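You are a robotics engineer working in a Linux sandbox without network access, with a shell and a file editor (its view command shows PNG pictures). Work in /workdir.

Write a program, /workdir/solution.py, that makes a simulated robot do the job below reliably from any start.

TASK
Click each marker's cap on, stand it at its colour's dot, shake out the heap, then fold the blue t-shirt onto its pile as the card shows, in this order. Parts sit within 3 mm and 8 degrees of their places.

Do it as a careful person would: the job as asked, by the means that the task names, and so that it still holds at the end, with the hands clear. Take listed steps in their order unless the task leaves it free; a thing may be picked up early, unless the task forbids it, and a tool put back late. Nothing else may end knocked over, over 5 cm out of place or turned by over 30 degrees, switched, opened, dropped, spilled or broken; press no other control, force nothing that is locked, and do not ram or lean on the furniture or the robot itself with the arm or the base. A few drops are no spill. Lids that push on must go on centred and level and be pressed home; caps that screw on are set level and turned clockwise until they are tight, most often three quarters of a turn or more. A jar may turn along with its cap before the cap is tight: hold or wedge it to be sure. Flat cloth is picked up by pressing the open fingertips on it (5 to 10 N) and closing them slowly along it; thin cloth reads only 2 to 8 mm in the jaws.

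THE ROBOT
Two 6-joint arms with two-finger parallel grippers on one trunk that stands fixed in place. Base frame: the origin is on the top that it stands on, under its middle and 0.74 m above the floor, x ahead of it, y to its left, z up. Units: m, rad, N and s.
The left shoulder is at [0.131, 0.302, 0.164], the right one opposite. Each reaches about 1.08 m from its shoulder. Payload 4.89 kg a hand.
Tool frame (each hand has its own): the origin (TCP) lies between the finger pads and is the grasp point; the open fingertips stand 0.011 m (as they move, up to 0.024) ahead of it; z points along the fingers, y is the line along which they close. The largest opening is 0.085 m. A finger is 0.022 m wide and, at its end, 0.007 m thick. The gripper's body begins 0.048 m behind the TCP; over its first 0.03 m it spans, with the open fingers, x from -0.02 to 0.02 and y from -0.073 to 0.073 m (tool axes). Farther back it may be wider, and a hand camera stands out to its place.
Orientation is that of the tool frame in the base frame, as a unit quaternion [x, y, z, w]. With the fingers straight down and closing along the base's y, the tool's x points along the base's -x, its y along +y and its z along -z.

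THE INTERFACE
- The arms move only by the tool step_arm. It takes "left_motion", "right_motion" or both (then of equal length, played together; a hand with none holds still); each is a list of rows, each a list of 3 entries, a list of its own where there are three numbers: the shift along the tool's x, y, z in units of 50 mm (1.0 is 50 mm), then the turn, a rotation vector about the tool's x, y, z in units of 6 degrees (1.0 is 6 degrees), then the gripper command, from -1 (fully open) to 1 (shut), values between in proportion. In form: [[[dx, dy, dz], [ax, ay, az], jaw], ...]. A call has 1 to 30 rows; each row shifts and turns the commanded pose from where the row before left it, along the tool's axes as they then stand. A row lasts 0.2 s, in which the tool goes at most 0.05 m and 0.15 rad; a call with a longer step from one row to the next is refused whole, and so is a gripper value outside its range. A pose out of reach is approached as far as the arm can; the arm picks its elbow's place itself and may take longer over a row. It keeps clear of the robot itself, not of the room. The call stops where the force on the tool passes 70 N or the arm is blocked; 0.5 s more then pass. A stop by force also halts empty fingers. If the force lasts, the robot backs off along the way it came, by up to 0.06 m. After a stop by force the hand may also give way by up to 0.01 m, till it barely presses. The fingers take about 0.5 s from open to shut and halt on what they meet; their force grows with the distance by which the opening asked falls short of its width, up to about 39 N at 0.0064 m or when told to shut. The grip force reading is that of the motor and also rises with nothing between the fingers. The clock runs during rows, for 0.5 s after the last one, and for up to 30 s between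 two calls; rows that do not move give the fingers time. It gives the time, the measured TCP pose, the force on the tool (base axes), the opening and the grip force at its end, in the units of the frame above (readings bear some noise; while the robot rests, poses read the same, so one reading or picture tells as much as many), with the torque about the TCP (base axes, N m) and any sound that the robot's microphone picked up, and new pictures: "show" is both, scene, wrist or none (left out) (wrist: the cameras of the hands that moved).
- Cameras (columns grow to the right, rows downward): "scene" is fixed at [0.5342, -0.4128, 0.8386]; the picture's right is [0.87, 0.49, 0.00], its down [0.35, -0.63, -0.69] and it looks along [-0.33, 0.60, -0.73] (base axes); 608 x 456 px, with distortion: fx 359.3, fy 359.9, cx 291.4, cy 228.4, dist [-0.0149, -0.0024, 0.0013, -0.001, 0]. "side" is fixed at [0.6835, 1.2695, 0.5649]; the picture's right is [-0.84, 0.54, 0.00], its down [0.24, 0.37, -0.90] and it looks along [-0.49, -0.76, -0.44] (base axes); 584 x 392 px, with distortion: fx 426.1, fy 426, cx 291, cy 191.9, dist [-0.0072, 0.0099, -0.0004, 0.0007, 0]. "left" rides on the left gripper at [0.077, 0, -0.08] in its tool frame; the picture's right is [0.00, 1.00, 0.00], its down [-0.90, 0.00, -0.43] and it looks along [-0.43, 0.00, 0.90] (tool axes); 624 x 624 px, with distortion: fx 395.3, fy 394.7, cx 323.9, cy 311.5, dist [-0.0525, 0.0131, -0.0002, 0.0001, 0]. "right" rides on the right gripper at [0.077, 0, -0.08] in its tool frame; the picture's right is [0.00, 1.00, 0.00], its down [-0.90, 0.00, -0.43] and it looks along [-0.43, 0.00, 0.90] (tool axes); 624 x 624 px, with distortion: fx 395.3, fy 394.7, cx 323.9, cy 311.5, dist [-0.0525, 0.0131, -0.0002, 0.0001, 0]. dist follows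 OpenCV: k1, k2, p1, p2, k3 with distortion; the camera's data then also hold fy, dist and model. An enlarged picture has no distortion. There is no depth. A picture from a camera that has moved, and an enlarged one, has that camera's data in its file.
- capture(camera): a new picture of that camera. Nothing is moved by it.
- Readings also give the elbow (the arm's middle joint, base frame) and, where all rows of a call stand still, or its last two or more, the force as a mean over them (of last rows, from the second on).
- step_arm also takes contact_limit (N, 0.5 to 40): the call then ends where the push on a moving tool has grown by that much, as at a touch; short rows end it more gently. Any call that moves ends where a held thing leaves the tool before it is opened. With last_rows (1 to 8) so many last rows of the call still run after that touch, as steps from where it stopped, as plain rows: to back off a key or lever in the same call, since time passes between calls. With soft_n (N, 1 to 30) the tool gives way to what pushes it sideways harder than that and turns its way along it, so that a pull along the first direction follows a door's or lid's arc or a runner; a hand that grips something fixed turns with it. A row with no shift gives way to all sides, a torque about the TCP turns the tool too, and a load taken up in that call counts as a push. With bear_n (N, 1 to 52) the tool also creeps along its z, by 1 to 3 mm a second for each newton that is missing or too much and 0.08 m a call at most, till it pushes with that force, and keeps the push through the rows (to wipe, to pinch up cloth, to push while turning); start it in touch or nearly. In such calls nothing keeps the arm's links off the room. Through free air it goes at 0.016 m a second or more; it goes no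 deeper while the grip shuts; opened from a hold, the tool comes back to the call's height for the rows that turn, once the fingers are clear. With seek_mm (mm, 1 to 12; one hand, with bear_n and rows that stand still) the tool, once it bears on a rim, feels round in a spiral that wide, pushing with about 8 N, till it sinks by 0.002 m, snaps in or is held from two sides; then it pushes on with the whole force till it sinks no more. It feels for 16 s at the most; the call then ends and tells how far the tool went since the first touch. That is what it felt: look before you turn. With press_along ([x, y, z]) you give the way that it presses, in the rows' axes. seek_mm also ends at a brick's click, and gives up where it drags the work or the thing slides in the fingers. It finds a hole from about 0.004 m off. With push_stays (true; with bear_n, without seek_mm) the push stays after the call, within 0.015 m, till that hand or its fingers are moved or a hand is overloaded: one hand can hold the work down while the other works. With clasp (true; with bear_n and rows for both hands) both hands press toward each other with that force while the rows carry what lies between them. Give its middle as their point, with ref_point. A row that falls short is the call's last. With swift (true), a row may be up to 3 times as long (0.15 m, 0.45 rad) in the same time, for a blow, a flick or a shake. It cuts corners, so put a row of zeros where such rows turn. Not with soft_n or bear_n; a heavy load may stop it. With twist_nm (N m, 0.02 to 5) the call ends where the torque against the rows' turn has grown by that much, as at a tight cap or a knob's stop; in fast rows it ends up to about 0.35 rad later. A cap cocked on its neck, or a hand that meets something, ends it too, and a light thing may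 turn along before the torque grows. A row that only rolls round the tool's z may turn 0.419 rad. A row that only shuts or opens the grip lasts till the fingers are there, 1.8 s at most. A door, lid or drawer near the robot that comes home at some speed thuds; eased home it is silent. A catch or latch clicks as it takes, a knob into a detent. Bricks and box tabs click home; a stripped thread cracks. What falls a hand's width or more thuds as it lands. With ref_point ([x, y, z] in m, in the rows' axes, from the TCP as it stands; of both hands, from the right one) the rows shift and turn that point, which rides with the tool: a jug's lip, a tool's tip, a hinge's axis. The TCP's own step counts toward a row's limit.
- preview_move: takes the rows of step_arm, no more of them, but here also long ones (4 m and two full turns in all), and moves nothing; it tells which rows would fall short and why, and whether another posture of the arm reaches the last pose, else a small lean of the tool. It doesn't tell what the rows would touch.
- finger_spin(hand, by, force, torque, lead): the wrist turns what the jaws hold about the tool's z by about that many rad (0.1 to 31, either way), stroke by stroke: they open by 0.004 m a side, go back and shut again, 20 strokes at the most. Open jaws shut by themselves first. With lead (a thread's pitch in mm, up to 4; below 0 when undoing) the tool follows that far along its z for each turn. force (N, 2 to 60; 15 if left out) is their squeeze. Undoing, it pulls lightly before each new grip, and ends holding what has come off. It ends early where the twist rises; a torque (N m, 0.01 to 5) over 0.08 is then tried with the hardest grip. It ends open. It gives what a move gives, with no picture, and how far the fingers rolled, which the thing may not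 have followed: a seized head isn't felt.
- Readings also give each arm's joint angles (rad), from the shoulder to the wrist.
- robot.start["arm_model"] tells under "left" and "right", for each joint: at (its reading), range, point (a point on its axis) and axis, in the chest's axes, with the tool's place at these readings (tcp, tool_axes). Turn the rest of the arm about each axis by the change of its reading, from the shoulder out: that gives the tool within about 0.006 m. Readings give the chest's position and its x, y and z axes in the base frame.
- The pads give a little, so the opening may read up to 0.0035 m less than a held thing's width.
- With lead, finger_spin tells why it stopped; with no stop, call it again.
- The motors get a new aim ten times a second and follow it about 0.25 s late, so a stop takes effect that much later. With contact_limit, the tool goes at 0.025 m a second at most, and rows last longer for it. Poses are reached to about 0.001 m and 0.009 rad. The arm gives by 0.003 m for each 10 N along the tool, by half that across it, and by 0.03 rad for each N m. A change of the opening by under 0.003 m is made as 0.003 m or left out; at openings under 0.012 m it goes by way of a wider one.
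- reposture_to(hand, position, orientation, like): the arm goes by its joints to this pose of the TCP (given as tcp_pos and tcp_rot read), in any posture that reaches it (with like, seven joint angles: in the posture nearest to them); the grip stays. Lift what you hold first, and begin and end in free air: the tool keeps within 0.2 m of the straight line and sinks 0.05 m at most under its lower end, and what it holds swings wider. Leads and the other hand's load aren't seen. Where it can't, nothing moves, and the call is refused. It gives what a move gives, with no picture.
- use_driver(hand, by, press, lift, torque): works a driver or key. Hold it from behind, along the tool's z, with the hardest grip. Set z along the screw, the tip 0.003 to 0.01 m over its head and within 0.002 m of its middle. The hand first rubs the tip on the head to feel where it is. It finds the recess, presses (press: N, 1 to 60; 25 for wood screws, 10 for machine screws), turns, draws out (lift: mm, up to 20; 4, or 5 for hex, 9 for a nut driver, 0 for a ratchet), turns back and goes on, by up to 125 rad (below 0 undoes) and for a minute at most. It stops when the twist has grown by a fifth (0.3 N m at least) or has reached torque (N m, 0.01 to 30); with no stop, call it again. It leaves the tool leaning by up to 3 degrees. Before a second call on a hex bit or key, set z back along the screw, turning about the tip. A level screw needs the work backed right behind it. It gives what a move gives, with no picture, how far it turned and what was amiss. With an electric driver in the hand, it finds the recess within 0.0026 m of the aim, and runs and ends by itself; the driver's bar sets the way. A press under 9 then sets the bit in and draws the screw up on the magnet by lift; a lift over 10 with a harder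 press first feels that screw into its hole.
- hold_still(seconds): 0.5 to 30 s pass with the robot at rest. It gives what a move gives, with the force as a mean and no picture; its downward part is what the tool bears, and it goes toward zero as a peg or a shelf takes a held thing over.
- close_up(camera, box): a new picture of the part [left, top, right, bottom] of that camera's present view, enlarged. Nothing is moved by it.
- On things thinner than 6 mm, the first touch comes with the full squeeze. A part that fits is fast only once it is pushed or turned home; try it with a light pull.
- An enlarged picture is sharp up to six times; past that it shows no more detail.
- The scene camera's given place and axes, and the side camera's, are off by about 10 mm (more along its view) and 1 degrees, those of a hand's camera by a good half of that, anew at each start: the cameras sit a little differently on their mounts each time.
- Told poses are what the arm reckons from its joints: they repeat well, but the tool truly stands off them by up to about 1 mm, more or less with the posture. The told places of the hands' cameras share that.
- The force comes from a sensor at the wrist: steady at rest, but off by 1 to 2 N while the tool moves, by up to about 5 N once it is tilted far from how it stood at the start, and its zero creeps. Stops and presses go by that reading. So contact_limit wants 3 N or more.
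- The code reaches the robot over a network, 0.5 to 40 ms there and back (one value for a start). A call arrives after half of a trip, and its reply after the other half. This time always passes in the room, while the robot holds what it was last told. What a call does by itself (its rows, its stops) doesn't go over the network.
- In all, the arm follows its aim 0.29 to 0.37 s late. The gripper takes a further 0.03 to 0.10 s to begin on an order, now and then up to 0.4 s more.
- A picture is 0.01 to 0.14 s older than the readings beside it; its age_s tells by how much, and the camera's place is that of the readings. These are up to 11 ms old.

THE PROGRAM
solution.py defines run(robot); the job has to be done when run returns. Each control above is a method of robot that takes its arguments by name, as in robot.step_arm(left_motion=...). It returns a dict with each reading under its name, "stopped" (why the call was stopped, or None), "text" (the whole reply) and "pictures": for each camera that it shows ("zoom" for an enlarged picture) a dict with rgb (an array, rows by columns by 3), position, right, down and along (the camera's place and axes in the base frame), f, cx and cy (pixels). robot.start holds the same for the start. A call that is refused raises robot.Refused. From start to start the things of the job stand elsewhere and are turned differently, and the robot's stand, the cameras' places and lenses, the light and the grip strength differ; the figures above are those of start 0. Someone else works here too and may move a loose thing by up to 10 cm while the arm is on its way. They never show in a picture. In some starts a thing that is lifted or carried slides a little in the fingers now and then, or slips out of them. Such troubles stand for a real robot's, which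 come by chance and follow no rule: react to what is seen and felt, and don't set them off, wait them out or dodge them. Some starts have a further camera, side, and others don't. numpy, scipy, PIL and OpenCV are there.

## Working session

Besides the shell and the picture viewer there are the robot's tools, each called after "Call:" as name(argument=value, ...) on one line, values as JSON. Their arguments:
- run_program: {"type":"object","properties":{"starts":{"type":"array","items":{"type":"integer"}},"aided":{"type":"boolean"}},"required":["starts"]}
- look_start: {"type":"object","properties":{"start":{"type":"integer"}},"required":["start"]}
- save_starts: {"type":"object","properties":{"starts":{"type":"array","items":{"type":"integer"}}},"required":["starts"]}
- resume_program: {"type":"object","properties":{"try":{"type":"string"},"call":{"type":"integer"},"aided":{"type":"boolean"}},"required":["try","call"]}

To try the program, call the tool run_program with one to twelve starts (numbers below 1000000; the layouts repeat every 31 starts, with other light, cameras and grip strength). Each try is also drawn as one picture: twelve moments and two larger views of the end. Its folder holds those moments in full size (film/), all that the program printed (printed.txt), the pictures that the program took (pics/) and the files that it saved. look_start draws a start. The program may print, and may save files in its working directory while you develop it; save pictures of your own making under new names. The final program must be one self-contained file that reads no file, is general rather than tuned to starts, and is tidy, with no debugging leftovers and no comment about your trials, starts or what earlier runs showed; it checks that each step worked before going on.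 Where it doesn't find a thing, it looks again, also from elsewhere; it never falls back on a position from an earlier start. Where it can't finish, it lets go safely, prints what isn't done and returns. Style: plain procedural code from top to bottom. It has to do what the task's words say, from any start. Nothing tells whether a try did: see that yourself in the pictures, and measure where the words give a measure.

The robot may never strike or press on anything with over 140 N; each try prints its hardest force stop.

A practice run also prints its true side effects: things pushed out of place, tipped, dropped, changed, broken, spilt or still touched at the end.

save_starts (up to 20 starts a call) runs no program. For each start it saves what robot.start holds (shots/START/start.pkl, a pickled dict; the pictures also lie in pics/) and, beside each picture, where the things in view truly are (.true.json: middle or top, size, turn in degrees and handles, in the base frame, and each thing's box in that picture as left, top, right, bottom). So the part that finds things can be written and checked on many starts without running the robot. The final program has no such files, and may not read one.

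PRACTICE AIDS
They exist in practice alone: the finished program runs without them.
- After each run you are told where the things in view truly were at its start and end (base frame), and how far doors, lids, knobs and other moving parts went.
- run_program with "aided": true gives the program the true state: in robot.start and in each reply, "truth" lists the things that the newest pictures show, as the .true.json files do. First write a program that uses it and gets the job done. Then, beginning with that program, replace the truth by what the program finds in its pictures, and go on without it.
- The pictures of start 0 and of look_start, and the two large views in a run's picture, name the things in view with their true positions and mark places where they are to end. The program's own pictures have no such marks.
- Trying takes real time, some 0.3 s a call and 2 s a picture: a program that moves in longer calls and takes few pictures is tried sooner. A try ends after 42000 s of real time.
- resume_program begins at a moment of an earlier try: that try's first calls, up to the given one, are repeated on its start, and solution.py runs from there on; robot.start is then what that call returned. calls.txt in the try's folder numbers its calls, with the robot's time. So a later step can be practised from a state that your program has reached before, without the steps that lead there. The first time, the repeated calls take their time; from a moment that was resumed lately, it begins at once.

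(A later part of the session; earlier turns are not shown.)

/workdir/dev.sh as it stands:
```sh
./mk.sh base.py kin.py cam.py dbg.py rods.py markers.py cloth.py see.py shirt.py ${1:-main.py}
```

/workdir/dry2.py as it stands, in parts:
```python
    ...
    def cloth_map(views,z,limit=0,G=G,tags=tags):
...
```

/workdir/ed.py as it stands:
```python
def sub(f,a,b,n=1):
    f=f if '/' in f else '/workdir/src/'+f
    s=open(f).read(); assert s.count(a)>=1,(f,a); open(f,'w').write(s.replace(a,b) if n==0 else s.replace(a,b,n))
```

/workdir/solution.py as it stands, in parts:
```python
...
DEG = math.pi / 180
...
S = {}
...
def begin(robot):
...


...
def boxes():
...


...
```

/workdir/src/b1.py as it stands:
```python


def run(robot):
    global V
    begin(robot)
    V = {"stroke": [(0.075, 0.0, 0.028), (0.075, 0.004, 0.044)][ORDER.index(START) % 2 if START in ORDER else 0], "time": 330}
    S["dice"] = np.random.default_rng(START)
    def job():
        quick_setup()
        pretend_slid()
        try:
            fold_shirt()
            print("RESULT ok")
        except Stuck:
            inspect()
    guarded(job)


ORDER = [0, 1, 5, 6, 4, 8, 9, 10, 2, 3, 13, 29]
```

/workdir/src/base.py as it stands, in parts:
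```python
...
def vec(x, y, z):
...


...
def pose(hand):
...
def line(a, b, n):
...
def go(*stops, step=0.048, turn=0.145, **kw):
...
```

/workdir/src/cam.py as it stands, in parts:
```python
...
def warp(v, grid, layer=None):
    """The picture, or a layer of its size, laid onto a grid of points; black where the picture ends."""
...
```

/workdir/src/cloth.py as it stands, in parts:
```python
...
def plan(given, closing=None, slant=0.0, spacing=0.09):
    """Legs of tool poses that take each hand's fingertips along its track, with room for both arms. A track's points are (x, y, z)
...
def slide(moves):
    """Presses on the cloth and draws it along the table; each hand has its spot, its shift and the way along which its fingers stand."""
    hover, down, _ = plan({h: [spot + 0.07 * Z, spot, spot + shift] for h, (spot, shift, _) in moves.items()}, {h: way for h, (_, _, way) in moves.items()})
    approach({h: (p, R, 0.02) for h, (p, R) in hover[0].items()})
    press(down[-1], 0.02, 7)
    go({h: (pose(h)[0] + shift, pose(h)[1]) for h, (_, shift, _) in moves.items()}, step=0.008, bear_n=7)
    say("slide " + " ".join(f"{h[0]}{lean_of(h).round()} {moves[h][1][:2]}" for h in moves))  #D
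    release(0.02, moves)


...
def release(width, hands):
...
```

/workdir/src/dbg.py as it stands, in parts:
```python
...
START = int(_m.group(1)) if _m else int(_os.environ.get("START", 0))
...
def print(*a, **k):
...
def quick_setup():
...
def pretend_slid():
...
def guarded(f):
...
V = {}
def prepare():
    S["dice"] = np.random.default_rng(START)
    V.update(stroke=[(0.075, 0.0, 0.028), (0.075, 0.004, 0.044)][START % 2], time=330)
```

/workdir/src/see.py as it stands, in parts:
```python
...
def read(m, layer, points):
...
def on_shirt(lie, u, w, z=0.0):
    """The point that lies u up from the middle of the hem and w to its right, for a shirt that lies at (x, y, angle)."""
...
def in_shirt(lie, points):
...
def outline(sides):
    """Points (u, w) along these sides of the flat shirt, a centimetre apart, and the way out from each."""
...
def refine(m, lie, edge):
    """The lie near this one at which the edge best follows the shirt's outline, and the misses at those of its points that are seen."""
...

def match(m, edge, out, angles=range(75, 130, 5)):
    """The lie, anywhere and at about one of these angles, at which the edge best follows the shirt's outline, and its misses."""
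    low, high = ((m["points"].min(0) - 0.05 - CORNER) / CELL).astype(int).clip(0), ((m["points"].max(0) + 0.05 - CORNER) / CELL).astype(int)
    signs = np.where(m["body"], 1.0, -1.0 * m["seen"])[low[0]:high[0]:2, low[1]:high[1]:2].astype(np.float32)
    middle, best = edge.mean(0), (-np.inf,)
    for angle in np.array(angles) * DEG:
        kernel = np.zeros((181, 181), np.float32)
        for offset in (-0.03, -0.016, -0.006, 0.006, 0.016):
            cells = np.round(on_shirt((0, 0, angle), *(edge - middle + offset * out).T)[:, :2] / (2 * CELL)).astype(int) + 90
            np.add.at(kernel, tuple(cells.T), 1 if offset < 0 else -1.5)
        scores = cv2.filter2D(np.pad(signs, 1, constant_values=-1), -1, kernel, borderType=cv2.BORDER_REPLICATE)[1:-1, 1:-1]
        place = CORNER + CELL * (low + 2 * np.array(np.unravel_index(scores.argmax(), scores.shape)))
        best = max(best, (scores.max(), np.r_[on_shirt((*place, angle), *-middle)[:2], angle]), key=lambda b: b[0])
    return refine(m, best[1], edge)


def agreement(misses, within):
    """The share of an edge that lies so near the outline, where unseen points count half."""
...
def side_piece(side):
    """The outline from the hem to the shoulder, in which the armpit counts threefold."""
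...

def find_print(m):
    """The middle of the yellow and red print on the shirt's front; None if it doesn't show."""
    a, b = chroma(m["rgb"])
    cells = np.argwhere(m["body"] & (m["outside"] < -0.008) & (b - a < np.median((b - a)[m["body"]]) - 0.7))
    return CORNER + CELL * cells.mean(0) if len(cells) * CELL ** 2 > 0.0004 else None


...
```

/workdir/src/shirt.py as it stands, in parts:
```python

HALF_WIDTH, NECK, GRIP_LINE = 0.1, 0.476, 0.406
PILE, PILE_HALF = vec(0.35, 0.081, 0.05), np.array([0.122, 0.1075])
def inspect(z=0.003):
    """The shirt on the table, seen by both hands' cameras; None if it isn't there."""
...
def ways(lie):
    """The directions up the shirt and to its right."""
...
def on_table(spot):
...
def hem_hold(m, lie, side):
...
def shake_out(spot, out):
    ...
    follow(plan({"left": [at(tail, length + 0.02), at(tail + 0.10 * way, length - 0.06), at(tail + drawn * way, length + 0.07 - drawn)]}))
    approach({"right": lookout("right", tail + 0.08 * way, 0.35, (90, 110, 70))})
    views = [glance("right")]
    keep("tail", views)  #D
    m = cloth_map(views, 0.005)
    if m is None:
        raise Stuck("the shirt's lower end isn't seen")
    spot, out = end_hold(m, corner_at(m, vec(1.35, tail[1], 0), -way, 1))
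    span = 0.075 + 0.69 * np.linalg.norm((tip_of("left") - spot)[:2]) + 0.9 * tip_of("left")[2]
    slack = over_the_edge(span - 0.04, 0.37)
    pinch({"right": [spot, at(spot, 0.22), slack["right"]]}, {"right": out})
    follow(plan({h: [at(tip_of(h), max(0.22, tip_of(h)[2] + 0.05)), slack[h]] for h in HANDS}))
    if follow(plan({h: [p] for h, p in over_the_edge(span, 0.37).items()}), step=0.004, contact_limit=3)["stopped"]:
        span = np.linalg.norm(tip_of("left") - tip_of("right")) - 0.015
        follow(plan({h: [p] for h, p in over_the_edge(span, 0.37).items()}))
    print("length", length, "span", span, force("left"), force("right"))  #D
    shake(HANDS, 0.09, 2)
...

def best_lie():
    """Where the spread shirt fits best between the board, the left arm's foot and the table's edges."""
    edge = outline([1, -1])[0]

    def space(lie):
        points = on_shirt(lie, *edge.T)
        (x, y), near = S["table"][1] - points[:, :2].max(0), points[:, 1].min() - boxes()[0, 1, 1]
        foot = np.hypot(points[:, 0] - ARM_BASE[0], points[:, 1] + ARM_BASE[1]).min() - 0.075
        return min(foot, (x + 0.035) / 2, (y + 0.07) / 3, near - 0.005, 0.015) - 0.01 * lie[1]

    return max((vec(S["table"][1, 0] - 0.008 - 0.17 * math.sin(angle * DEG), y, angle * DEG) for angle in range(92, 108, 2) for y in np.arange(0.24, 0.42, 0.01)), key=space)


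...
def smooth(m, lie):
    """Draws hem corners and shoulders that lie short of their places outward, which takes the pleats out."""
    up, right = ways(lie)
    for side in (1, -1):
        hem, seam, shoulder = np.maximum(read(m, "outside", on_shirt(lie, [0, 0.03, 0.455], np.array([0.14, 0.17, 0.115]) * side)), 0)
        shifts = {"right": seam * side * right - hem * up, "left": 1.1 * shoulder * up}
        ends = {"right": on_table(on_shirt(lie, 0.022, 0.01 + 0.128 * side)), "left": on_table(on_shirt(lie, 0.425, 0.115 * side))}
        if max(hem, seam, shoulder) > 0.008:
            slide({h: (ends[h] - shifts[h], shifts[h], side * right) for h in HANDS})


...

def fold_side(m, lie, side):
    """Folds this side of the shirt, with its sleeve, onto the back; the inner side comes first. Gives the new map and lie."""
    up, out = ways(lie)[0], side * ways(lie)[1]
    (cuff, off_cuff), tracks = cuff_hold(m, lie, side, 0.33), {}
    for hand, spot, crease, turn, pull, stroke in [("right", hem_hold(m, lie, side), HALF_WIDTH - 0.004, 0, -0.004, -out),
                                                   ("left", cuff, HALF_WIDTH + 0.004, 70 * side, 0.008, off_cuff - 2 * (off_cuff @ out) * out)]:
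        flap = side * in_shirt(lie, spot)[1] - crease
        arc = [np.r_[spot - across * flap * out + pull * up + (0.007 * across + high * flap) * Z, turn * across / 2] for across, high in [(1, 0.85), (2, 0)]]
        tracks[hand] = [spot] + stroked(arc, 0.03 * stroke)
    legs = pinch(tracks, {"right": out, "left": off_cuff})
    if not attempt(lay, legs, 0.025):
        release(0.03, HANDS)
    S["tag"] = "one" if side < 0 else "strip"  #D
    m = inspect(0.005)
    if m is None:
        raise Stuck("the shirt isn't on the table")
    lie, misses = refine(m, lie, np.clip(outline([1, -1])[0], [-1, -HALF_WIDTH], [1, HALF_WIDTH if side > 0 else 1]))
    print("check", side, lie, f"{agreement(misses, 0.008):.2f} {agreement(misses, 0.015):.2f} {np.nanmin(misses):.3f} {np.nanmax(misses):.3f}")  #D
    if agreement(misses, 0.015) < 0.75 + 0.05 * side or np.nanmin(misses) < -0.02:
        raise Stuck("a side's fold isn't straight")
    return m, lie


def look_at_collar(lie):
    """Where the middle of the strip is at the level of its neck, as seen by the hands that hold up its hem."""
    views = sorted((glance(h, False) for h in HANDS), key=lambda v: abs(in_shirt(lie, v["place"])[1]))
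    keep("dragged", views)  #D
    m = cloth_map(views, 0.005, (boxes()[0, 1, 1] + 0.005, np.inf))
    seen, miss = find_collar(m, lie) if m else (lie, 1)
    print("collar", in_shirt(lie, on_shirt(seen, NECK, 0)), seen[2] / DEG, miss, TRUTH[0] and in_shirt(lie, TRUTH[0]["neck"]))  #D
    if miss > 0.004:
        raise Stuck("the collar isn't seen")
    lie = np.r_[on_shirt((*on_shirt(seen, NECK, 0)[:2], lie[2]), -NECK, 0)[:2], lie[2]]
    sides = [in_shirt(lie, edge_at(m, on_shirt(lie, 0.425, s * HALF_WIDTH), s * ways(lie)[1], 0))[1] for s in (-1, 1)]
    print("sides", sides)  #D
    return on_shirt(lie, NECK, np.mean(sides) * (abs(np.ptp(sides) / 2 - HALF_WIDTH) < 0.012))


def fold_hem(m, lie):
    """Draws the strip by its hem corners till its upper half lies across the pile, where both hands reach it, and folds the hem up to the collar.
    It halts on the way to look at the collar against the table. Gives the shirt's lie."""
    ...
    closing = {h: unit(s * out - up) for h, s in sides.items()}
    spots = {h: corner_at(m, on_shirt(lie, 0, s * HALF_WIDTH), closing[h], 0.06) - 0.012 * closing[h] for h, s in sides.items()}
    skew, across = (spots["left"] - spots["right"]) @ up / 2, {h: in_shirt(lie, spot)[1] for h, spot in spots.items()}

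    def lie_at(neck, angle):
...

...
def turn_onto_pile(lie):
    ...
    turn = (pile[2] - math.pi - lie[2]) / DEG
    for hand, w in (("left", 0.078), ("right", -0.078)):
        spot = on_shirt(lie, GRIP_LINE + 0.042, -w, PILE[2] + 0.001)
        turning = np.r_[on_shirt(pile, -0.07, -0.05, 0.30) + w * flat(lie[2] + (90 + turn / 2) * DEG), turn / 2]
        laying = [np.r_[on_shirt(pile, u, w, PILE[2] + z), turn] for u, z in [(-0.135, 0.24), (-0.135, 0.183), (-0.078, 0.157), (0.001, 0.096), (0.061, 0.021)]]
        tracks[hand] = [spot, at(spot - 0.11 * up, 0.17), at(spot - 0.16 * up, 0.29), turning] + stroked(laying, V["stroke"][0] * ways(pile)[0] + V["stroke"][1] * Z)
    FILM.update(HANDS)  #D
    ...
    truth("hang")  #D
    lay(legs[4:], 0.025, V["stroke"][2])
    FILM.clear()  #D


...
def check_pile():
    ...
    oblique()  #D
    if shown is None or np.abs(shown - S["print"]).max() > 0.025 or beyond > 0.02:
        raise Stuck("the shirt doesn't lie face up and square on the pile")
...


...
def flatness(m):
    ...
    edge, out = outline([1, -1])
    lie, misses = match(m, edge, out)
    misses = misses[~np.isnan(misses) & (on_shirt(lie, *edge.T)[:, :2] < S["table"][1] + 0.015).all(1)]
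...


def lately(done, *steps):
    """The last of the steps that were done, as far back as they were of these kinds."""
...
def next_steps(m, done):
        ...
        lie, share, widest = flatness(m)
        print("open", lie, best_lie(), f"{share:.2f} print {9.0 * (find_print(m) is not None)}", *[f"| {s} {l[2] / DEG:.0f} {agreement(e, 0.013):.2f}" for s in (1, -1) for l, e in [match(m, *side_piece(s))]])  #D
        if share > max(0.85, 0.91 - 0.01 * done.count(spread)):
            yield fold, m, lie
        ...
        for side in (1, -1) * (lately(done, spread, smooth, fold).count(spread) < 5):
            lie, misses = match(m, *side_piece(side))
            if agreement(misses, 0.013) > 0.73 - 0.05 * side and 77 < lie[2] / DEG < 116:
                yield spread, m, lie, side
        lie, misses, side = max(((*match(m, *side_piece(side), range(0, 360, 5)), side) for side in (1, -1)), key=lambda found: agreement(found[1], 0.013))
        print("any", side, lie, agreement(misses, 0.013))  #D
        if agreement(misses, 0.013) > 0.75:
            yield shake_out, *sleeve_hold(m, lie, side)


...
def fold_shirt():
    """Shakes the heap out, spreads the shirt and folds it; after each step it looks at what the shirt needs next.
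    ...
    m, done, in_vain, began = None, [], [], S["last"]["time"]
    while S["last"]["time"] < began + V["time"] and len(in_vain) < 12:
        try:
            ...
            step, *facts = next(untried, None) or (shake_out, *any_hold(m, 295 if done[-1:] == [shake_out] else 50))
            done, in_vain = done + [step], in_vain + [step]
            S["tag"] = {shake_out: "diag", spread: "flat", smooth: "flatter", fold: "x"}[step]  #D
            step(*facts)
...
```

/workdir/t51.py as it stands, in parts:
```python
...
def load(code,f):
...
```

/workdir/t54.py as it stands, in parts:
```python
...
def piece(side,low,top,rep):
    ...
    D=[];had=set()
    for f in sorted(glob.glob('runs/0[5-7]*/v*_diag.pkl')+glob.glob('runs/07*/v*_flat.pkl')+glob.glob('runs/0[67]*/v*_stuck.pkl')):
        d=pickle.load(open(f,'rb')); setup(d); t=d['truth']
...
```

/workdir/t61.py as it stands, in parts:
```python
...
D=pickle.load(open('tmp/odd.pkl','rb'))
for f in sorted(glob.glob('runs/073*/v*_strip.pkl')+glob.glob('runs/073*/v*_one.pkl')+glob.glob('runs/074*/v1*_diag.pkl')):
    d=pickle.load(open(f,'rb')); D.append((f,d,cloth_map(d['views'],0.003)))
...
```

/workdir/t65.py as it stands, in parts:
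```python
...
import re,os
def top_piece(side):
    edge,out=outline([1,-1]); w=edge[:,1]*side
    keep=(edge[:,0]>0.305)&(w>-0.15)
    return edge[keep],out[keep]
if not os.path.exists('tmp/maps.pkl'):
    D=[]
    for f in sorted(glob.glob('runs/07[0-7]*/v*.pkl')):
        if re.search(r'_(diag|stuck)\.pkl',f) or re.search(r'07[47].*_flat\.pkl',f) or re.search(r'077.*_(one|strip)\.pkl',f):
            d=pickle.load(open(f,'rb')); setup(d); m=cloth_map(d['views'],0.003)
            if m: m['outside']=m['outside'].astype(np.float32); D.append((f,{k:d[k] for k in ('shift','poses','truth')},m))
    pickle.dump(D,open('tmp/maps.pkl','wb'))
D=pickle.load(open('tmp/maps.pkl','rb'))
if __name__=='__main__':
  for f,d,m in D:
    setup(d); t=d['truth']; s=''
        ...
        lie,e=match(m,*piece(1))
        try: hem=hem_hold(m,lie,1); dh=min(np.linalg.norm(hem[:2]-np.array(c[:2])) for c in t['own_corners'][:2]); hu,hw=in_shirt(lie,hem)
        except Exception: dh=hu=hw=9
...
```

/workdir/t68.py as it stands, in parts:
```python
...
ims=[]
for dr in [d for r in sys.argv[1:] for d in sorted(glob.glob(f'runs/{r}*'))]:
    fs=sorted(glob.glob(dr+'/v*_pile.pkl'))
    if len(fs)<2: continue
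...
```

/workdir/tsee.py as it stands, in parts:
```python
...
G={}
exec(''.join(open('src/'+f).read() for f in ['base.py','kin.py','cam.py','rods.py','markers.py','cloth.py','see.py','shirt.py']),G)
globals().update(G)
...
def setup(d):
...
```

View /workdir/tmp/a.png

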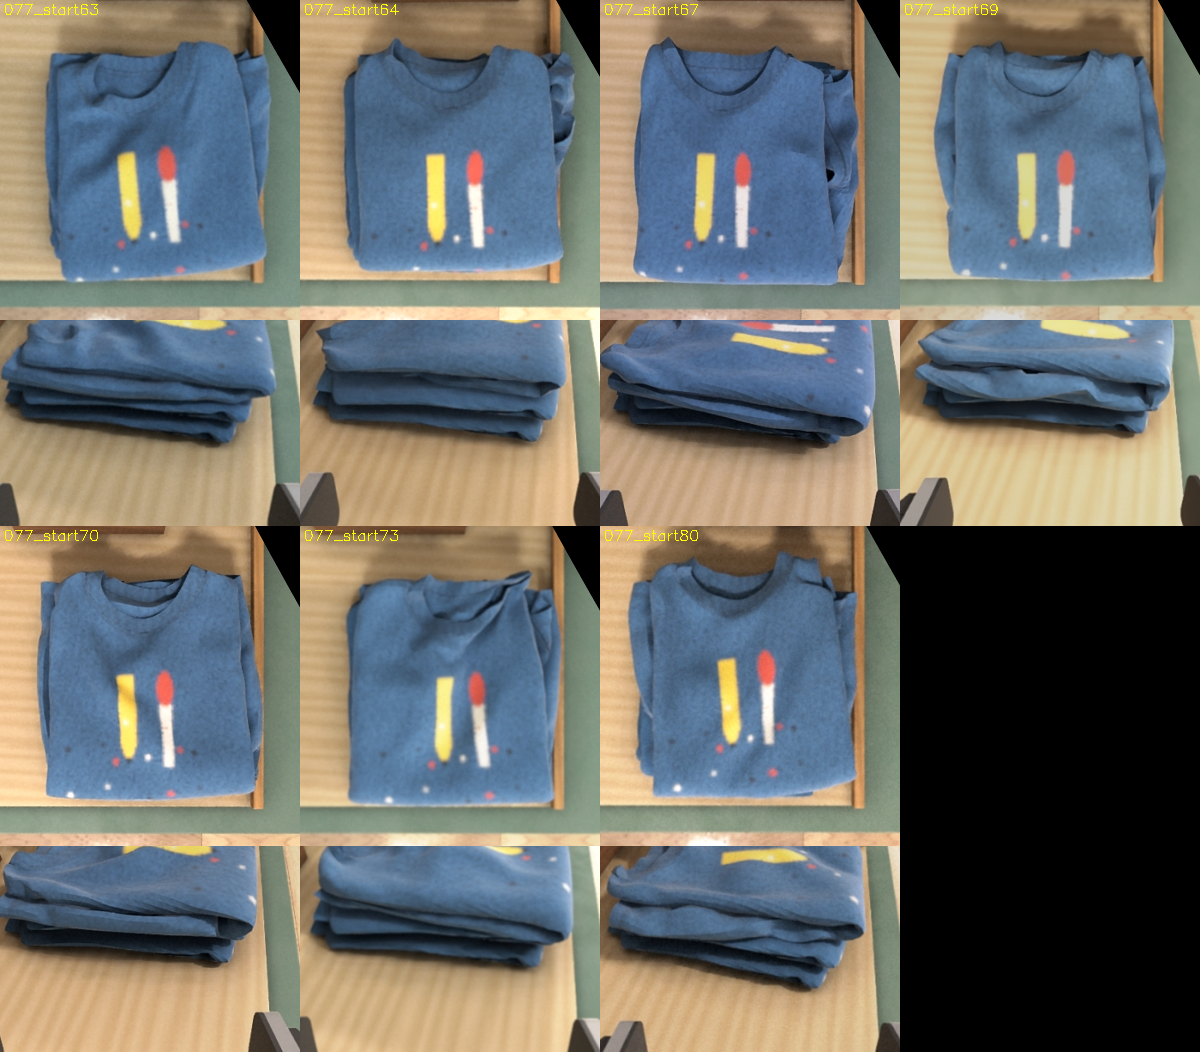

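```bash
cd /workdir && cat > t69.py <<'E'
from tsee import *
import os
ims=[]
for dr in [d for r in sys.argv[1:] for d in sorted(glob.glob(f'runs/{r}*'))]:
    fs=sorted(glob.glob(dr+'/v*_pile.pkl'))
    if len(fs)<1: continue
    d=pickle.load(open(fs[0],'rb')); setup(d); v=d['views'][0]; t=d['truth']
    c=np.array([0.35,0.041,0.062])+d['shift']
    g=c+np.dstack([*np.mgrid[-0.15:0.15:0.001,-0.16:0.16:0.001],np.zeros((300,320))])
    im=np.ascontiguousarray(warp(v,g)[:,:,::-1]); im=np.clip(im*(150/np.median(im[100:220,80:220].max(-1))),0,255).astype(np.uint8)
    for key,col in (('own_corners',(0,0,255)),('corners',(0,255,0))):
        for p in t[key]: cv2.circle(im,(int((p[1]-c[1]+0.16)*1e3),int((p[0]-c[0]+0.15)*1e3)),3,col,-1)
    p=t['neck']; cv2.circle(im,(int((p[1]-c[1]+0.16)*1e3),int((p[0]-c[0]+0.15)*1e3)),3,(0,255,255),-1)
    cv2.putText(im,dr[5:],(3,14),0,0.5,(0,255,255),1)
    ims.append(im)
    s=pickle.load(open(sorted(glob.glob(dr+'/v*_strip.pkl'))[-1],'rb'))['truth']
    print(dr[5:],'strip hem-neck',np.linalg.norm(np.mean(s['own_corners'][:2],0)-s['neck']).round(3),'hem width',np.linalg.norm(np.subtract(*s['own_corners'][:2])).round(3))
W=int(os.environ.get('W',4)); ims+=[ims[0]*0]*(-len(ims)%W)
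cv2.imwrite('tmp/a.png',np.vstack([np.hstack(ims[i:i+W]) for i in range(0,len(ims),W)]))
E
python t69.py 077
```

```text
077_start63 strip hem-neck 0.464 hem width 0.059
077_start64 strip hem-neck 0.423 hem width 0.082
077_start67 strip hem-neck 0.465 hem width 0.041
077_start69 strip hem-neck 0.467 hem width 0.047
077_start70 strip hem-neck 0.461 hem width 0.077
077_start73 strip hem-neck 0.462 hem width 0.05
077_start80 strip hem-neck 0.456 hem width 0.058
```

View /workdir/tmp/a.png

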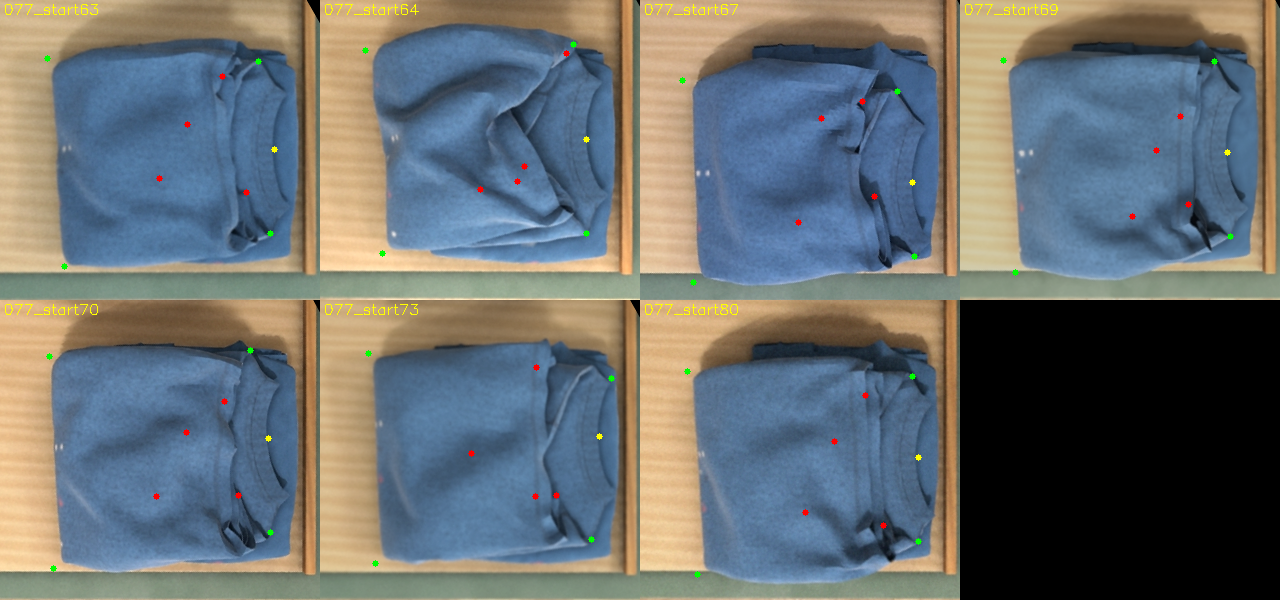

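```bash
cd /workdir && cat > t70.py <<'E'
from tsee import *
ims=[]
def add(f,c,ang,z,views=None):
    d=pickle.load(open(f,'rb')); setup(d)
    g=on_shirt((c[0],c[1],ang),*np.mgrid[0.04:-0.32:-0.0008,-0.13:0.13:0.0008],z)
    im=np.ascontiguousarray(warp(d['views'][-1],g)[:,:,::-1]); im=np.clip(im*(150/np.median(im[100:220,80:220].max(-1))),0,255).astype(np.uint8)
    for k in range(0,32,2): y=int((0.04+k*0.01)/0.0008); cv2.line(im,(0,y),(30,y),(0,255,255)); cv2.putText(im,str(k),(32,y+4),0,0.4,(0,255,255))
    ims.append(im)
r='runs/077_start69/'
f=sorted(glob.glob(r+'v*_bare.pkl'))[0]; add(f,(0.35-0.112,0.081),math.pi,0.049)
for rr in ('runs/077_start69/','runs/077_start63/'):
    f=sorted(glob.glob(rr+'v*_diag.pkl'))[0]; d=pickle.load(open(f,'rb')); setup(d); lie,_=match(cloth_map(d['views'],0.003),*side_piece(1)); add(f,d['truth']['neck'],lie[2],0.006)
f=sorted(glob.glob(r+'v*_pile.pkl'))[-1]; add(f,pickle.load(open(f,'rb'))['truth']['neck'],math.pi,0.072)
cv2.imwrite('tmp/a.png',np.hstack(ims))
E
python t70.py
```

```text
/workdir/t70.py:6: RuntimeWarning: divide by zero encountered in scalar divide
  im=np.ascontiguousarray(warp(d['views'][-1],g)[:,:,::-1]); im=np.clip(im*(150/np.median(im[100:220,80:220].max(-1))),0,255).astype(np.uint8)
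/workdir/t70.py:6: RuntimeWarning: invalid value encountered in multiply
  im=np.ascontiguousarray(warp(d['views'][-1],g)[:,:,::-1]); im=np.clip(im*(150/np.median(im[100:220,80:220].max(-1))),0,255).astype(np.uint8)
/workdir/t70.py:6: RuntimeWarning: invalid value encountered in cast
  im=np.ascontiguousarray(warp(d['views'][-1],g)[:,:,::-1]); im=np.clip(im*(150/np.median(im[100:220,80:220].max(-1))),0,255).astype(np.uint8)
```

View /workdir/tmp/a.png

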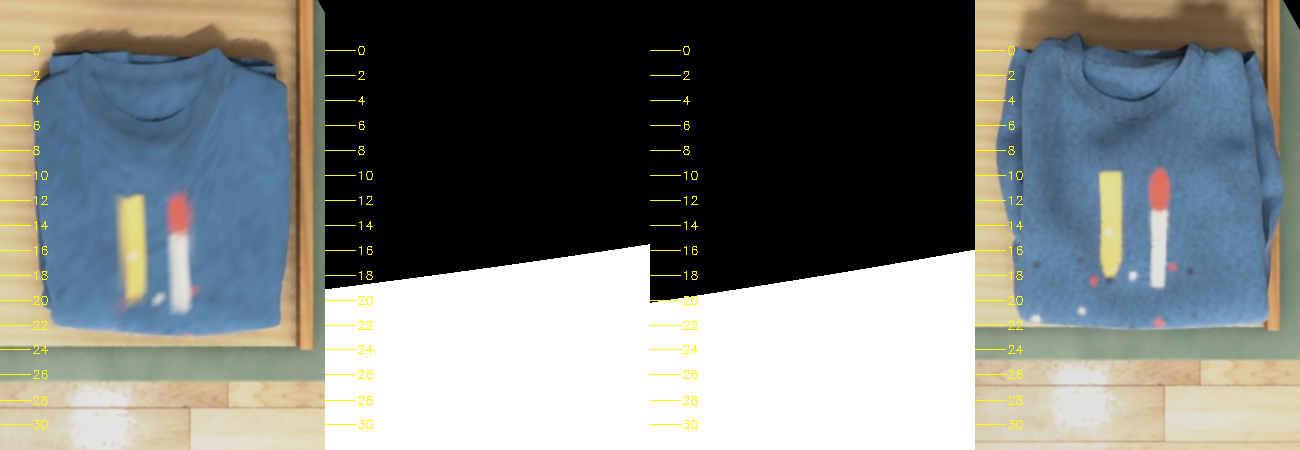

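```bash
cd /workdir && python - <<'E'
from ed import sub
sub('see.py','''def find_print(m):''','''def top_piece(side):
    """The outline from this side's cuff over the collar to the other shoulder."""
    edge, out = outline([1, -1])
    top = (edge[:, 0] > 0.305) & (edge[:, 1] * side > -0.15)
    return edge[top], out[top]


def find_side(m, side, angles=range(75, 130, 5)):
    """How clearly this side of the shirt shows in the outline (above 0 if it does), and the lie that it tells."""
    fits = [(*match(m, *piece(side), angles), needed) for piece, needed in [(side_piece, 0.73 - 0.05 * side), (top_piece, 0.845)]]
    return max((((agreement(misses, 0.013) - needed) / (1 - needed), lie) for lie, misses, needed in fits), key=lambda fit: fit[0])


def find_print(m):''')
sub('see.py','def match(m, edge, out, angles=range(75, 130, 5)):','def match(m, edge, out, angles):')
sub('see.py','def find_side(m, side, angles=range(75, 130, 5)):','def find_side(m, side, angles):')
sub('shirt.py','HALF_WIDTH, NECK, GRIP_LINE = 0.1, 0.476, 0.406','NECK, GRIP_LINE, ABOUT_AHEAD = 0.476, 0.398, range(75, 130, 5)')
sub('shirt.py','lie, misses = match(m, edge, out)','lie, misses = match(m, edge, out, ABOUT_AHEAD)')
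sub('shirt.py','span = 0.075 + 0.69','span = 0.087 + 0.69')
sub('shirt.py','''def best_lie():''','''def from_rim(lie):
    """How far the spread shirt's hem keeps from the board's rim."""
    return on_shirt(lie, 0, np.array([-0.17, 0.17]))[:, 1].min() - boxes()[0, 1, 1]


def best_lie():''')
sub('shirt.py','''        (x, y), near = S["table"][1] - points[:, :2].max(0), points[:, 1].min() - boxes()[0, 1, 1]
''','''        x, y = S["table"][1] - points[:, :2].max(0)
''')
sub('shirt.py','near - 0.005, 0.015)','(from_rim(lie) - 0.02) / 2, 0.015)')
sub('shirt.py','''    """Draws hem corners and shoulders that lie short of their places outward, which takes the pleats out."""
    up, right = ways(lie)
''','''    """Draws hem corners and shoulders that lie short of their places outward, which takes the pleats out, and draws the shirt off the board's rim."""
    (up, right), near = ways(lie), from_rim(lie)
    away = (0.03 - near) * (near < 0.012)
''')
sub('shirt.py','''        shifts = {"right": seam * side * right - hem * up, "left": 1.1 * shoulder * up}
        ends = {"right": on_table(on_shirt(lie, 0.022, 0.01 + 0.128 * side)), "left": on_table(on_shirt(lie, 0.425, 0.115 * side))}
        if max(hem, seam, shoulder) > 0.008:''','''        shifts = {"right": seam * side * right + (away - hem) * up, "left": (away + 1.1 * shoulder) * up}
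        ends = {"right": on_table(on_shirt(lie, 0.022 + away - min(near, 0), 0.01 + 0.128 * side)), "left": on_table(on_shirt(lie, 0.425 + away, 0.115 * side))}
        if max(hem, seam, shoulder, away) > 0.008:''')
sub('shirt.py','''def fold_side(m, lie, side):''','''def crease(u):
    """How far from the middle the sides are folded; the hem's end is narrower, so that it stays hidden under the chest."""
    return 0.089 + 0.03 * u


def fold_side(m, lie, side):''')
sub('shirt.py','''    for hand, spot, crease, turn, pull, stroke in [("right", hem_hold(m, lie, side), HALF_WIDTH - 0.004, 0, -0.004, -out),
                                                   ("left", cuff, HALF_WIDTH + 0.004, 70 * side, 0.008, off_cuff - 2 * (off_cuff @ out) * out)]:
        flap = side * in_shirt(lie, spot)[1] - crease
''','''    for hand, spot, half, turn, pull, stroke in [("right", hem_hold(m, lie, side), crease(0) - 0.002, 0, -0.001, -out),
                                                 ("left", cuff, crease(0.33) + 0.003, 70 * side, 0.013, off_cuff - 2 * (off_cuff @ out) * out)]:
        flap = side * in_shirt(lie, spot)[1] - half
''')
sub('shirt.py','''    lie, misses = refine(m, lie, np.clip(outline([1, -1])[0], [-1, -HALF_WIDTH], [1, HALF_WIDTH if side > 0 else 1]))
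''','''    u, w = outline([1, -1])[0].T
    lie, misses = refine(m, lie, np.c_[u, np.clip(w, -crease(u) - 0.003, crease(u) + 0.003 + (side < 0))])
''')
sub('shirt.py','on_shirt(lie, 0.425, s * HALF_WIDTH)','on_shirt(lie, 0.425, s * crease(0.425))')
sub('shirt.py','np.ptp(sides) / 2 - HALF_WIDTH)','np.ptp(sides) / 2 - crease(0.425))')
sub('shirt.py','on_shirt(lie, 0, s * HALF_WIDTH)','on_shirt(lie, 0, s * crease(0))')
sub('shirt.py','(("left", 0.078), ("right", -0.078))','(("left", 0.076), ("right", -0.076))')
sub('shirt.py','for u, z in [(-0.135, 0.24), (-0.135, 0.183), (-0.078, 0.157), (0.001, 0.096), (0.061, 0.021)]]','for u, z in V["lay"]]')
sub('shirt.py','V["stroke"][0] * ways(pile)[0] + V["stroke"][1] * Z','0.08 * ways(pile)[0] + 0.004 * Z')
sub('shirt.py','V["stroke"][2])','0.044)')
sub('shirt.py','np.abs(shown - S["print"]).max() > 0.025 or','np.abs(shown - S["print"] - 0.015 * ways(S["pile"])[0][:2]).max() > 0.022 or')
sub('shirt.py','''        if share > max(0.85, 0.91 - 0.01 * done.count(spread)):''','''        if share > max(0.85, 0.91 - 0.01 * done.count(spread)) and from_rim(lie) > 0.012 and len(lately(done, fold)) < 2:''')
sub('shirt.py','''            lie, misses = match(m, *side_piece(side))
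            if agreement(misses, 0.013) > 0.73 - 0.05 * side and 77 < lie[2] / DEG < 116:
                yield spread, m, lie, side
        lie, misses, side = max(((*match(m, *side_piece(side), range(0, 360, 5)), side) for side in (1, -1)), key=lambda found: agreement(found[1], 0.013))
        print("any", side, lie, agreement(misses, 0.013))  #D
        if agreement(misses, 0.013) > 0.75:
''','''            clear, lie = find_side(m, side, ABOUT_AHEAD)
            if clear > 0 and 77 < lie[2] / DEG < 116:
                yield spread, m, lie, side
        clear, lie, side = max(((*find_side(m, side, range(0, 360, 5)), side) for side in (1, -1)), key=lambda found: found[0])
        print("any", side, lie, clear)  #D
        if clear > 0.1:
''')
sub('shirt.py','''f"| {s} {l[2] / DEG:.0f} {agreement(e, 0.013):.2f}" for s in (1, -1) for l, e in [match(m, *side_piece(s))]])''','''f"| {s} {l[2] / DEG:.0f} {max(e, 0):.2f}" for s in (1, -1) for e, l in [find_side(m, s, ABOUT_AHEAD)]], f"rim {from_rim(lie):.3f}")''')
sub('shirt.py','''    while S["last"]["time"] < began + V["time"] and len(in_vain) < 12:''','''    while len(in_vain) < 12:''')
sub('shirt.py','''            done, in_vain = done + [step], in_vain + [step]
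''','''            if S["last"]["time"] > began + V["time"] + V["more"] * (step is not shake_out):
                break
            done, in_vain = done + [step], in_vain + [step]
''')
sub('dbg.py','''    V.update(stroke=[(0.075, 0.0, 0.028), (0.075, 0.004, 0.044)][START % 2], time=330)''','''    V.update(time=200, more=170, lay=[[(-0.14, 0.24), (-0.14, 0.185), (-0.078, 0.157), (0.001, 0.096), (0.061, 0.021)],
                                      [(-0.16, 0.24), (-0.16, 0.165), (-0.09, 0.135), (0.001, 0.085), (0.066, 0.021)]][START % 2])''')
open('src/b1.py','w').write('''

def run(robot):
    begin(robot)
    prepare()
    def job():
        quick_setup()
        pretend_slid()
        try:
            fold_shirt()
            print("RESULT ok")
        except Stuck:
            inspect()
    guarded(job)
''')
E
grep -n HALF_WIDTH src/shirt.py src/see.py src/cloth.py *.py | grep -v solution.py | cut -c1-120; cat dry2.py; cat dry3.py
```

```text
dry2.py:20:        S=G['S']; sh=S['shift']; tag=tags[-1]; H=G['HALF_SHIRT']; full=np.vstack([H,(H*[1,-1])[::-1]]); lie=G
rep.py:38:            S['pile']=np.array([0.352,0.081,181*np.pi/180])+S['shift']; W=G['HALF_WIDTH']
t60.py:7:    sides=[[in_shirt(lie, edge_at(m, on_shirt(lie, u, s * HALF_WIDTH), s * ways(lie)[1], 0))[1] for s in (-1, 1
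"""kinematic dry run of the cloth steps with drawn maps"""
import sys, os, numpy as np, traceback, cv2
from fake import Fake
np.set_printoptions(precision=3,suppress=True,linewidth=200)
for n in sys.argv[1:]:
    os.environ['START']=n
    G={}
    exec(open('solution.py').read(),G)
    f=Fake(int(n)%31,G); f.thick=0.007
    tags=[]
    G['keep']=lambda tag,views: tags.append(tag)
    G['film']=lambda *a: None
    G['say']=lambda t='': print('!!',tags[-1],t) if t[:5] in ('pinch','slide') else None
    G['print']=lambda *a: print('!!',*a) if a[0] in ('CRASH','STUCK','failed') else None
    G['find_print']=lambda m: np.zeros(2) if (tags[-1] in ('diag','pile','bare') or (os.environ.get('FLIP') and tags.count('flat')==1)) else None
    def relief(views,grid):
        h=np.full(grid.shape[:2],0.07); h[-30:]=0.06; h[20,20]=float(os.environ.get('BUMP',0.09)); return h
    G['relief']=relief
    def cloth_map(views,z,limit=0,G=G,tags=tags):
        S=G['S']; sh=S['shift']; tag=tags[-1]; H=G['HALF_SHIRT']; full=np.vstack([H,(H*[1,-1])[::-1]]); lie=G['best_lie'](); W=G['HALF_WIDTH']
        if tag=='stuck': return None
        if tag=='heap': poly=np.array([(-.04,.87),(.14,.92),(.13,1.04),(-0.02,1.01)])+sh[:2]+[float(os.environ.get('HX',0)),0]
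        elif tag=='tail': poly=np.array([(.47,.05),(.4,.3),(.25,.3),(.38,.04)])+[sh[0],max(.31,.31+sh[1])]
        elif tag in('pile','bare'): poly=np.array([(-1,-1),(1,-1),(1,1),(-1,1)])*[.122,.1075]+[.35,.081]+sh[:2]
        else:
            if tag=='diag': lie=np.array([.174+sh[0]+.27*max(sh[1],0),max(.29,.27+sh[1])+.03,1.36+max(sh[1],0)]); full=np.vstack([H[1:],(H*[1,-1])[:4:-1]])
            if tag=='one': full=np.clip(full,[-1,-W],[1,1])
            if tag in('strip','dragged'): full=np.clip(full,[-1,-W],[1,W])
            if tag=='half': full=np.clip(full,[.235,-W],[1,W])
            if tag in('half','dragged'): lie=np.r_[G['on_shirt']((0.346+sh[0]+float(os.environ.get('NX',0)),0.312+sh[1],1.6),-0.476,0)[:2],1.6]
            poly=G['on_shirt'](lie,*full.T)[:,:2]
        body=np.zeros(G['CELLS'],np.uint8); cv2.fillPoly(body,[((poly-G['CORNER'])/0.002)[:,::-1].round().astype(np.int32)],1); body=body>0
        nd=G['ndimage']
        return dict(rgb=np.zeros((*body.shape,3),np.uint8),seen=np.ones_like(body),body=body,points=G['CORNER']+0.002*np.argwhere(body),outside=np.where(body,.5-nd.distance_transform_edt(body),nd.distance_transform_edt(~body)-.5)*.002)
    G['cloth_map']=cloth_map
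    def hl(G=G):
        G['approach']({"right": G['lookout']("right", G['at'](G['tip_of']('left'), 0.3), 0.5, (90, 75, 105), None, (80, 70, 60))}); return 0.45
    G['hanging_length']=hl
    print('!! start',n)
    G['run'](f)
    print('!! time',f.r['time'])
import sys, os, numpy as np
from fake import Fake
np.set_printoptions(precision=3,suppress=True,linewidth=200)
for n in sys.argv[1:]:
  for case in ['edge right','edge left','low right','pile right','pile left','from pile','from strip']:
    os.environ['START']=n
    G={}; exec(open('solution.py').read(),G); globals().update({k:v for k,v in G.items() if k!='print'})
    f=Fake(int(n)%31,G); f.thick=0.003
    G['keep']=lambda *a: None; G['film']=lambda *a: None; G['say']=lambda t='': None
    G['print']=lambda *a: print('   ',*a) if a[0] in ('CRASH','STUCK') else None
    begin(f); quick_setup(); pretend_slid(); sh=S['shift']; S['pile']=np.r_[(PILE+sh)[:2],np.pi]
    print(n,case)
    try:
        if case.startswith('from'):
            def stop(): raise KeyError
            G['hanging_length']=stop
            approach({'left':ASIDE,'right':(*rest(),OPEN)})
            if case=='from pile': shake_out(on_shirt(S['pile'],-0.1,0.08,0.058),X)
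            else: shake_out(on_table(on_shirt(best_lie(),0.45,0.09)),flat(50*DEG))
        where,hand=case.split()
        spots={'edge':over_the_edge(0.45,0.37),'low':over_the_edge(0.4,0.14),'pile':{'left':vec(0.27,-0.2,0.15)+sh,'right':vec(0.44,-0.2,0.15)+sh}}[where]
        hover=plan({h:[p,p+0.01*Z] for h,p in spots.items()},{h:(X if where!='pile' else Y) for h in HANDS})[0]
        approach({h:(p,R,0) for h,(p,R) in hover[0].items()})
        S['jaw'][OTHER[hand]]=0
        t=f.r['time']; put_shirt_down(); print('    end',tip_of(hand),f.r['time']-t)
    except KeyError: print('    ok')
    except Stuck as e: failed(e)
```

```bash
cd /workdir && python - <<'E'
from ed import sub
sub('shirt.py','len(lately(done, fold)) < 2','lately(done, fold, smooth).count(fold) < 2')
s=open('dry2.py').read().replace("W=G['HALF_WIDTH']","W=0.098").replace("            if tag=='one':","            if tag=='flat' and os.environ.get('RIM'): lie=lie-[0.02,G['from_rim'](lie)+0.02,0.14]\n            if tag=='one':")
open('dry2.py','w').write(s)
E
./dev.sh b1.py; (RIM=1 python dry2.py 4 3 2>&1 | cut -c1-200 > tmp/d1.txt) & python dry2.py 13 0 2>&1 | cut -c1-200 > tmp/d2.txt; wait; cat tmp/d1.txt tmp/d2.txt; python - <<'E'
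from tsee import *
for sh in [(0,0),(0,.1),(.05,.05),(0,-.1)]:
    S['shift']=vec(*sh,0); S['table']=np.array([[-0.33,-0.63],[0.52,0.8]])+sh; S['block moved']=S['pile moved']=np.zeros(3); l=best_lie(); print(sh,l,l[2]/DEG,from_rim(l))
E
```

```text
!! start 4
!! heap pinch l[286.  -0.] cost 1
!! tail pinch r[236. -30.] cost 15
!! diag pinch r[84. 30.] l[229.  15.] cost 99
!! flat slide l[98.  0.] [-0.004  0.027] r[98. 15.] [-0.004  0.027]
!! call 61 (4 rows) close {('left', 'other'): (-0.007, 3), ('right', 'other'): (-0.007, 3), ('right', 'gaps'): (0.001, 3)} {'left': [0.12, 0.76, 0.03], 'right': [0.21, 0.37, 0.04]}
!! flat slide l[18. 58.] [-0.004  0.027] r[78. 15.] [-0.004  0.027]
!! call 62 (5 rows) close {('left', 'other'): (-0.014, 4), ('right', 'gaps'): (0.001, 0), ('right', 'other'): (-0.014, 4)} {'left': [0.12, 0.76, 0.08], 'right': [0.21, 0.37, 0.09]}
!! flatter pinch r[146.  45.] l[341.  45.] cost 112
!! one pinch r[105.  30.] l[250.  15.] cost 23
!! bare pinch r[151.  30.] l[241.  15.] cost 17
!! pile pinch l[183.  -0.] r[  3. -14.] cost 9
!! time 343.5
!! start 3
!! heap pinch l[279.   0.] cost 1
!! tail pinch r[236. -15.] cost 4
!! diag pinch r[81. 15.] l[226.  15.] cost 25
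!! flat slide l[98.  0.] [-0.004  0.027] r[98.  0.] [-0.004  0.027]
!! call 57 (4 rows) close {('left', 'other'): (-0.008, 3), ('right', 'other'): (-0.008, 3)} {'left': [0.19, 0.74, 0.04], 'right': [0.25, 0.32, 0.04]}
!! flat slide l[298.  45.] [-0.004  0.027] r[278. -15.] [-0.004  0.027]
!! call 58 (5 rows) close {('left', 'other'): (-0.015, 4), ('right', 'other'): (-0.015, 4)} {'left': [0.19, 0.74, 0.09], 'right': [0.25, 0.32, 0.09]}
!! flatter pinch r[106.  30.] l[321.  45.] cost 28
!! one pinch r[105.  30.] l[70. -0.] cost 5
!! bare pinch r[151.  15.] l[241.  15.] cost 5
!! pile pinch l[183.  -0.] r[  3. -14.] cost 9
!! time 326.0
!! start 13
!! heap pinch l[286.   0.] cost 1
!! tail pinch r[236. -15.] cost 1
!! diag pinch r[258.   0.] l[223.  -0.] cost 20
!! flat pinch r[280. -15.] l[315.  58.] cost 26
!! one pinch r[280. -15.] l[244.  15.] cost 3
!! bare pinch r[145.  30.] l[235.  15.] cost 9
!! pile pinch l[183. -14.] r[3. 0.] cost 9
!! time 320.0
!! start 0
!! heap pinch l[284.  -0.] cost 1
!! tail pinch r[236. -15.] cost 3
!! diag pinch r[78.  0.] l[223.  -0.] cost 28
!! flat pinch r[104.  30.] l[319.  45.] cost 40
!! one pinch r[283. -15.] l[248.  15.] cost 9
!! bare pinch r[149.  30.] l[239.  15.] cost 11
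!! pile pinch l[183. -14.] r[3. 0.] cost 8
!! time 304.7
(0, 0) [0.347 0.34  1.815] 104.0 0.08587327774805656
(0, 0.1) [0.349 0.41  1.85 ] 106.0 0.050141649511110276
(0.05, 0.05) [0.399 0.36  1.85 ] 106.0 0.05014164951111022
(0, -0.1) [0.345 0.27  1.745] 100.0 0.12747980979662188
```

```bash
cd /workdir && python - <<'E'
from ed import sub
sub('cloth.py','''    hover, down, _ = plan({h: [spot + 0.07 * Z, spot, spot + shift] for h, (spot, shift, _) in moves.items()}, {h: way for h, (_, _, way) in moves.items()})
''','''    tracks = {h: [spot + 0.07 * Z, spot, spot + shift, spot + shift + 0.05 * Z] for h, (spot, shift, _) in moves.items()}
    hover, down, _, rise = plan(tracks, {h: way for h, (_, _, way) in moves.items()})
''')
sub('cloth.py','''    release(0.02, moves)
''','''    go({h: (pose(h)[0] + 0.015 * Z, pose(h)[1]) for h in moves}, *rise)
''')
E
grep -h "^\[pinch r.* l" runs/077_start{70,73,71,64}/log.txt runs/074_start{4,8,9,10}/log.txt | cut -c1-60; sed -i 's/(from_rim(lie) - 0.02) \/ 2/(from_rim(lie) - 0.005) \/ 2/' src/shirt.py; ./dev.sh b1.py;  RIM=1 python dry2.py 4 2>&1 | cut -c1-200
```

```text
[pinch r[29. 15.] cost 28] t=492.9 wall=1361 | l [0.257, 0.7
[pinch r[109.  30.] l[234.  15.] cost 97] t=547.3 wall=1817 
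[pinch r[81. 16.] l[316.  45.] cost 89] t=668.8 wall=2499 | 
[pinch r[101.  15.] l[66.  0.] cost 1] t=702.3 wall=2767 | l
[pinch r[105.  18.] l[236.  15.] cost 47] t=740.0 wall=3013 
[pinch r[10. 15.] cost 32] t=554.0 wall=1434 | l [0.261, 0.7
[pinch r[110.  31.] l[255. -30.] cost 118] t=601.7 wall=1823
[pinch r[118.  30.] l[334.  45.] cost 109] t=682.8 wall=2251
[pinch r[97. 15.] l[63.  0.] cost 1] t=717.4 wall=2461 | l [
[pinch r[125.  16.] l[235.  15.] cost 29] t=755.5 wall=2694 
[pinch r[33. 15.] cost 41] t=576.1 wall=1555 | l [0.257, 0.7
[pinch r[113.  30.] l[238.  -0.] cost 105] t=633.2 wall=2009
[pinch r[46. 16.] cost 41] t=710.3 wall=2739 | l [0.259, 0.7
[pinch r[169.  15.] cost 56] t=849.2 wall=3670 | l [0.259, 0
[pinch r[21. 16.] cost 6] t=471.8 wall=1331 | l [0.314, 0.71
[pinch r[95. 15.] l[240.  15.] cost 24] t=517.0 wall=1781 | 
[pinch r[96. 15.] l[291.  59.] cost 38] t=638.9 wall=2408 | 
[pinch r[95. -0.] l[60.  0.] cost 0] t=664.4 wall=2559 | l [
[pinch r[99.  3.] l[229.  30.] cost 30] t=706.7 wall=2911 | 
[pinch r[25. 15.] cost 12] t=88.7 wall=844 | l [0.256, 0.775
[pinch r[113.  31.] l[238.  15.] cost 52] t=141.2 wall=1152 
[pinch r[99. 15.] l[244.  15.] cost 50] t=179.6 wall=1609 | 
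[pinch r[108.  30.] l[253.  15.] cost 57] t=213.8 wall=2046 
[pinch r[103.  30.] l[248.  15.] cost 63] t=248.4 wall=2383 
[pinch r[160.  30.] cost 50] t=307.2 wall=3024 | l [0.255, 0
[pinch r[16. 15.] cost 22] t=86.2 wall=932 | l [0.258, 0.775
[pinch r[94. 31.] l[239.  -0.] cost 49] t=138.4 wall=1301 | 
[pinch r[102.  15.] l[246.  15.] cost 53] t=173.3 wall=1733 
[pinch r[109.  30.] l[254.  14.] cost 62] t=211.2 wall=2209 
[pinch r[106.  30.] l[250.  15.] cost 43] t=244.3 wall=2576 
[pinch r[187.  -0.] cost 50] t=303.9 wall=3137 | l [0.257, 0
[pinch r[ 9. 15.] cost 16] t=80.3 wall=794 | l [0.256, 0.775
[pinch r[109.  15.] l[273. -30.] cost 116] t=135.3 wall=1212
[pinch r[102.  30.] l[247.  15.] cost 74] t=172.7 wall=1605 
[pinch r[106.  30.] l[251.  15.] cost 56] t=207.4 wall=2053 
[pinch r[103.  31.] l[248.  15.] cost 60] t=243.4 wall=2405 
[pinch r[71. 15.] cost 63] t=303.3 wall=3056 | l [0.26, 0.77
[pinch r[27. 15.] cost 27] t=87.0 wall=997 | l [0.257, 0.776
[pinch r[108.  15.] l[272. -30.] cost 101] t=137.7 wall=1438
[pinch r[102.  30.] l[246.  14.] cost 42] t=178.4 wall=1978 
[pinch r[108.  30.] l[253.  15.] cost 51] t=210.2 wall=2327 
[pinch r[104.  31.] l[249.  15.] cost 55] t=248.5 wall=2791 
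[pinch r[80. 30.] cost 65] t=307.1 wall=3239 | l [0.257, 0.7
!! start 4
!! heap pinch l[286.  -0.] cost 1
!! tail pinch r[236. -30.] cost 15
!! diag pinch r[84. 30.] l[229.  15.] cost 84
!! flat slide l[98.  0.] [-0.004  0.027] r[98. 15.] [-0.004  0.027]
!! call 61 (4 rows) close {('left', 'other'): (-0.007, 3), ('right', 'other'): (-0.007, 3), ('right', 'gaps'): (0.001, 3)} {'left': [0.12, 0.76, 0.03], 'right': [0.21, 0.37, 0.04]}
!! flat slide l[18. 58.] [-0.004  0.027] r[78. 15.] [-0.004  0.027]
!! call 62 (6 rows) close {('left', 'other'): (-0.01, 0), ('right', 'gaps'): (0.001, 0), ('right', 'other'): (-0.01, 0)} {'left': [0.14, 0.77, 0.07], 'right': [0.21, 0.36, 0.07]}
!! flatter pinch r[106.  30.] l[ 1. 45.] cost 106
!! one pinch r[105.  30.] l[250.  15.] cost 19
!! bare pinch r[151.  30.] l[241.  15.] cost 21
!! pile pinch l[183.  -0.] r[  3. -14.] cost 9
!! time 340.7
```

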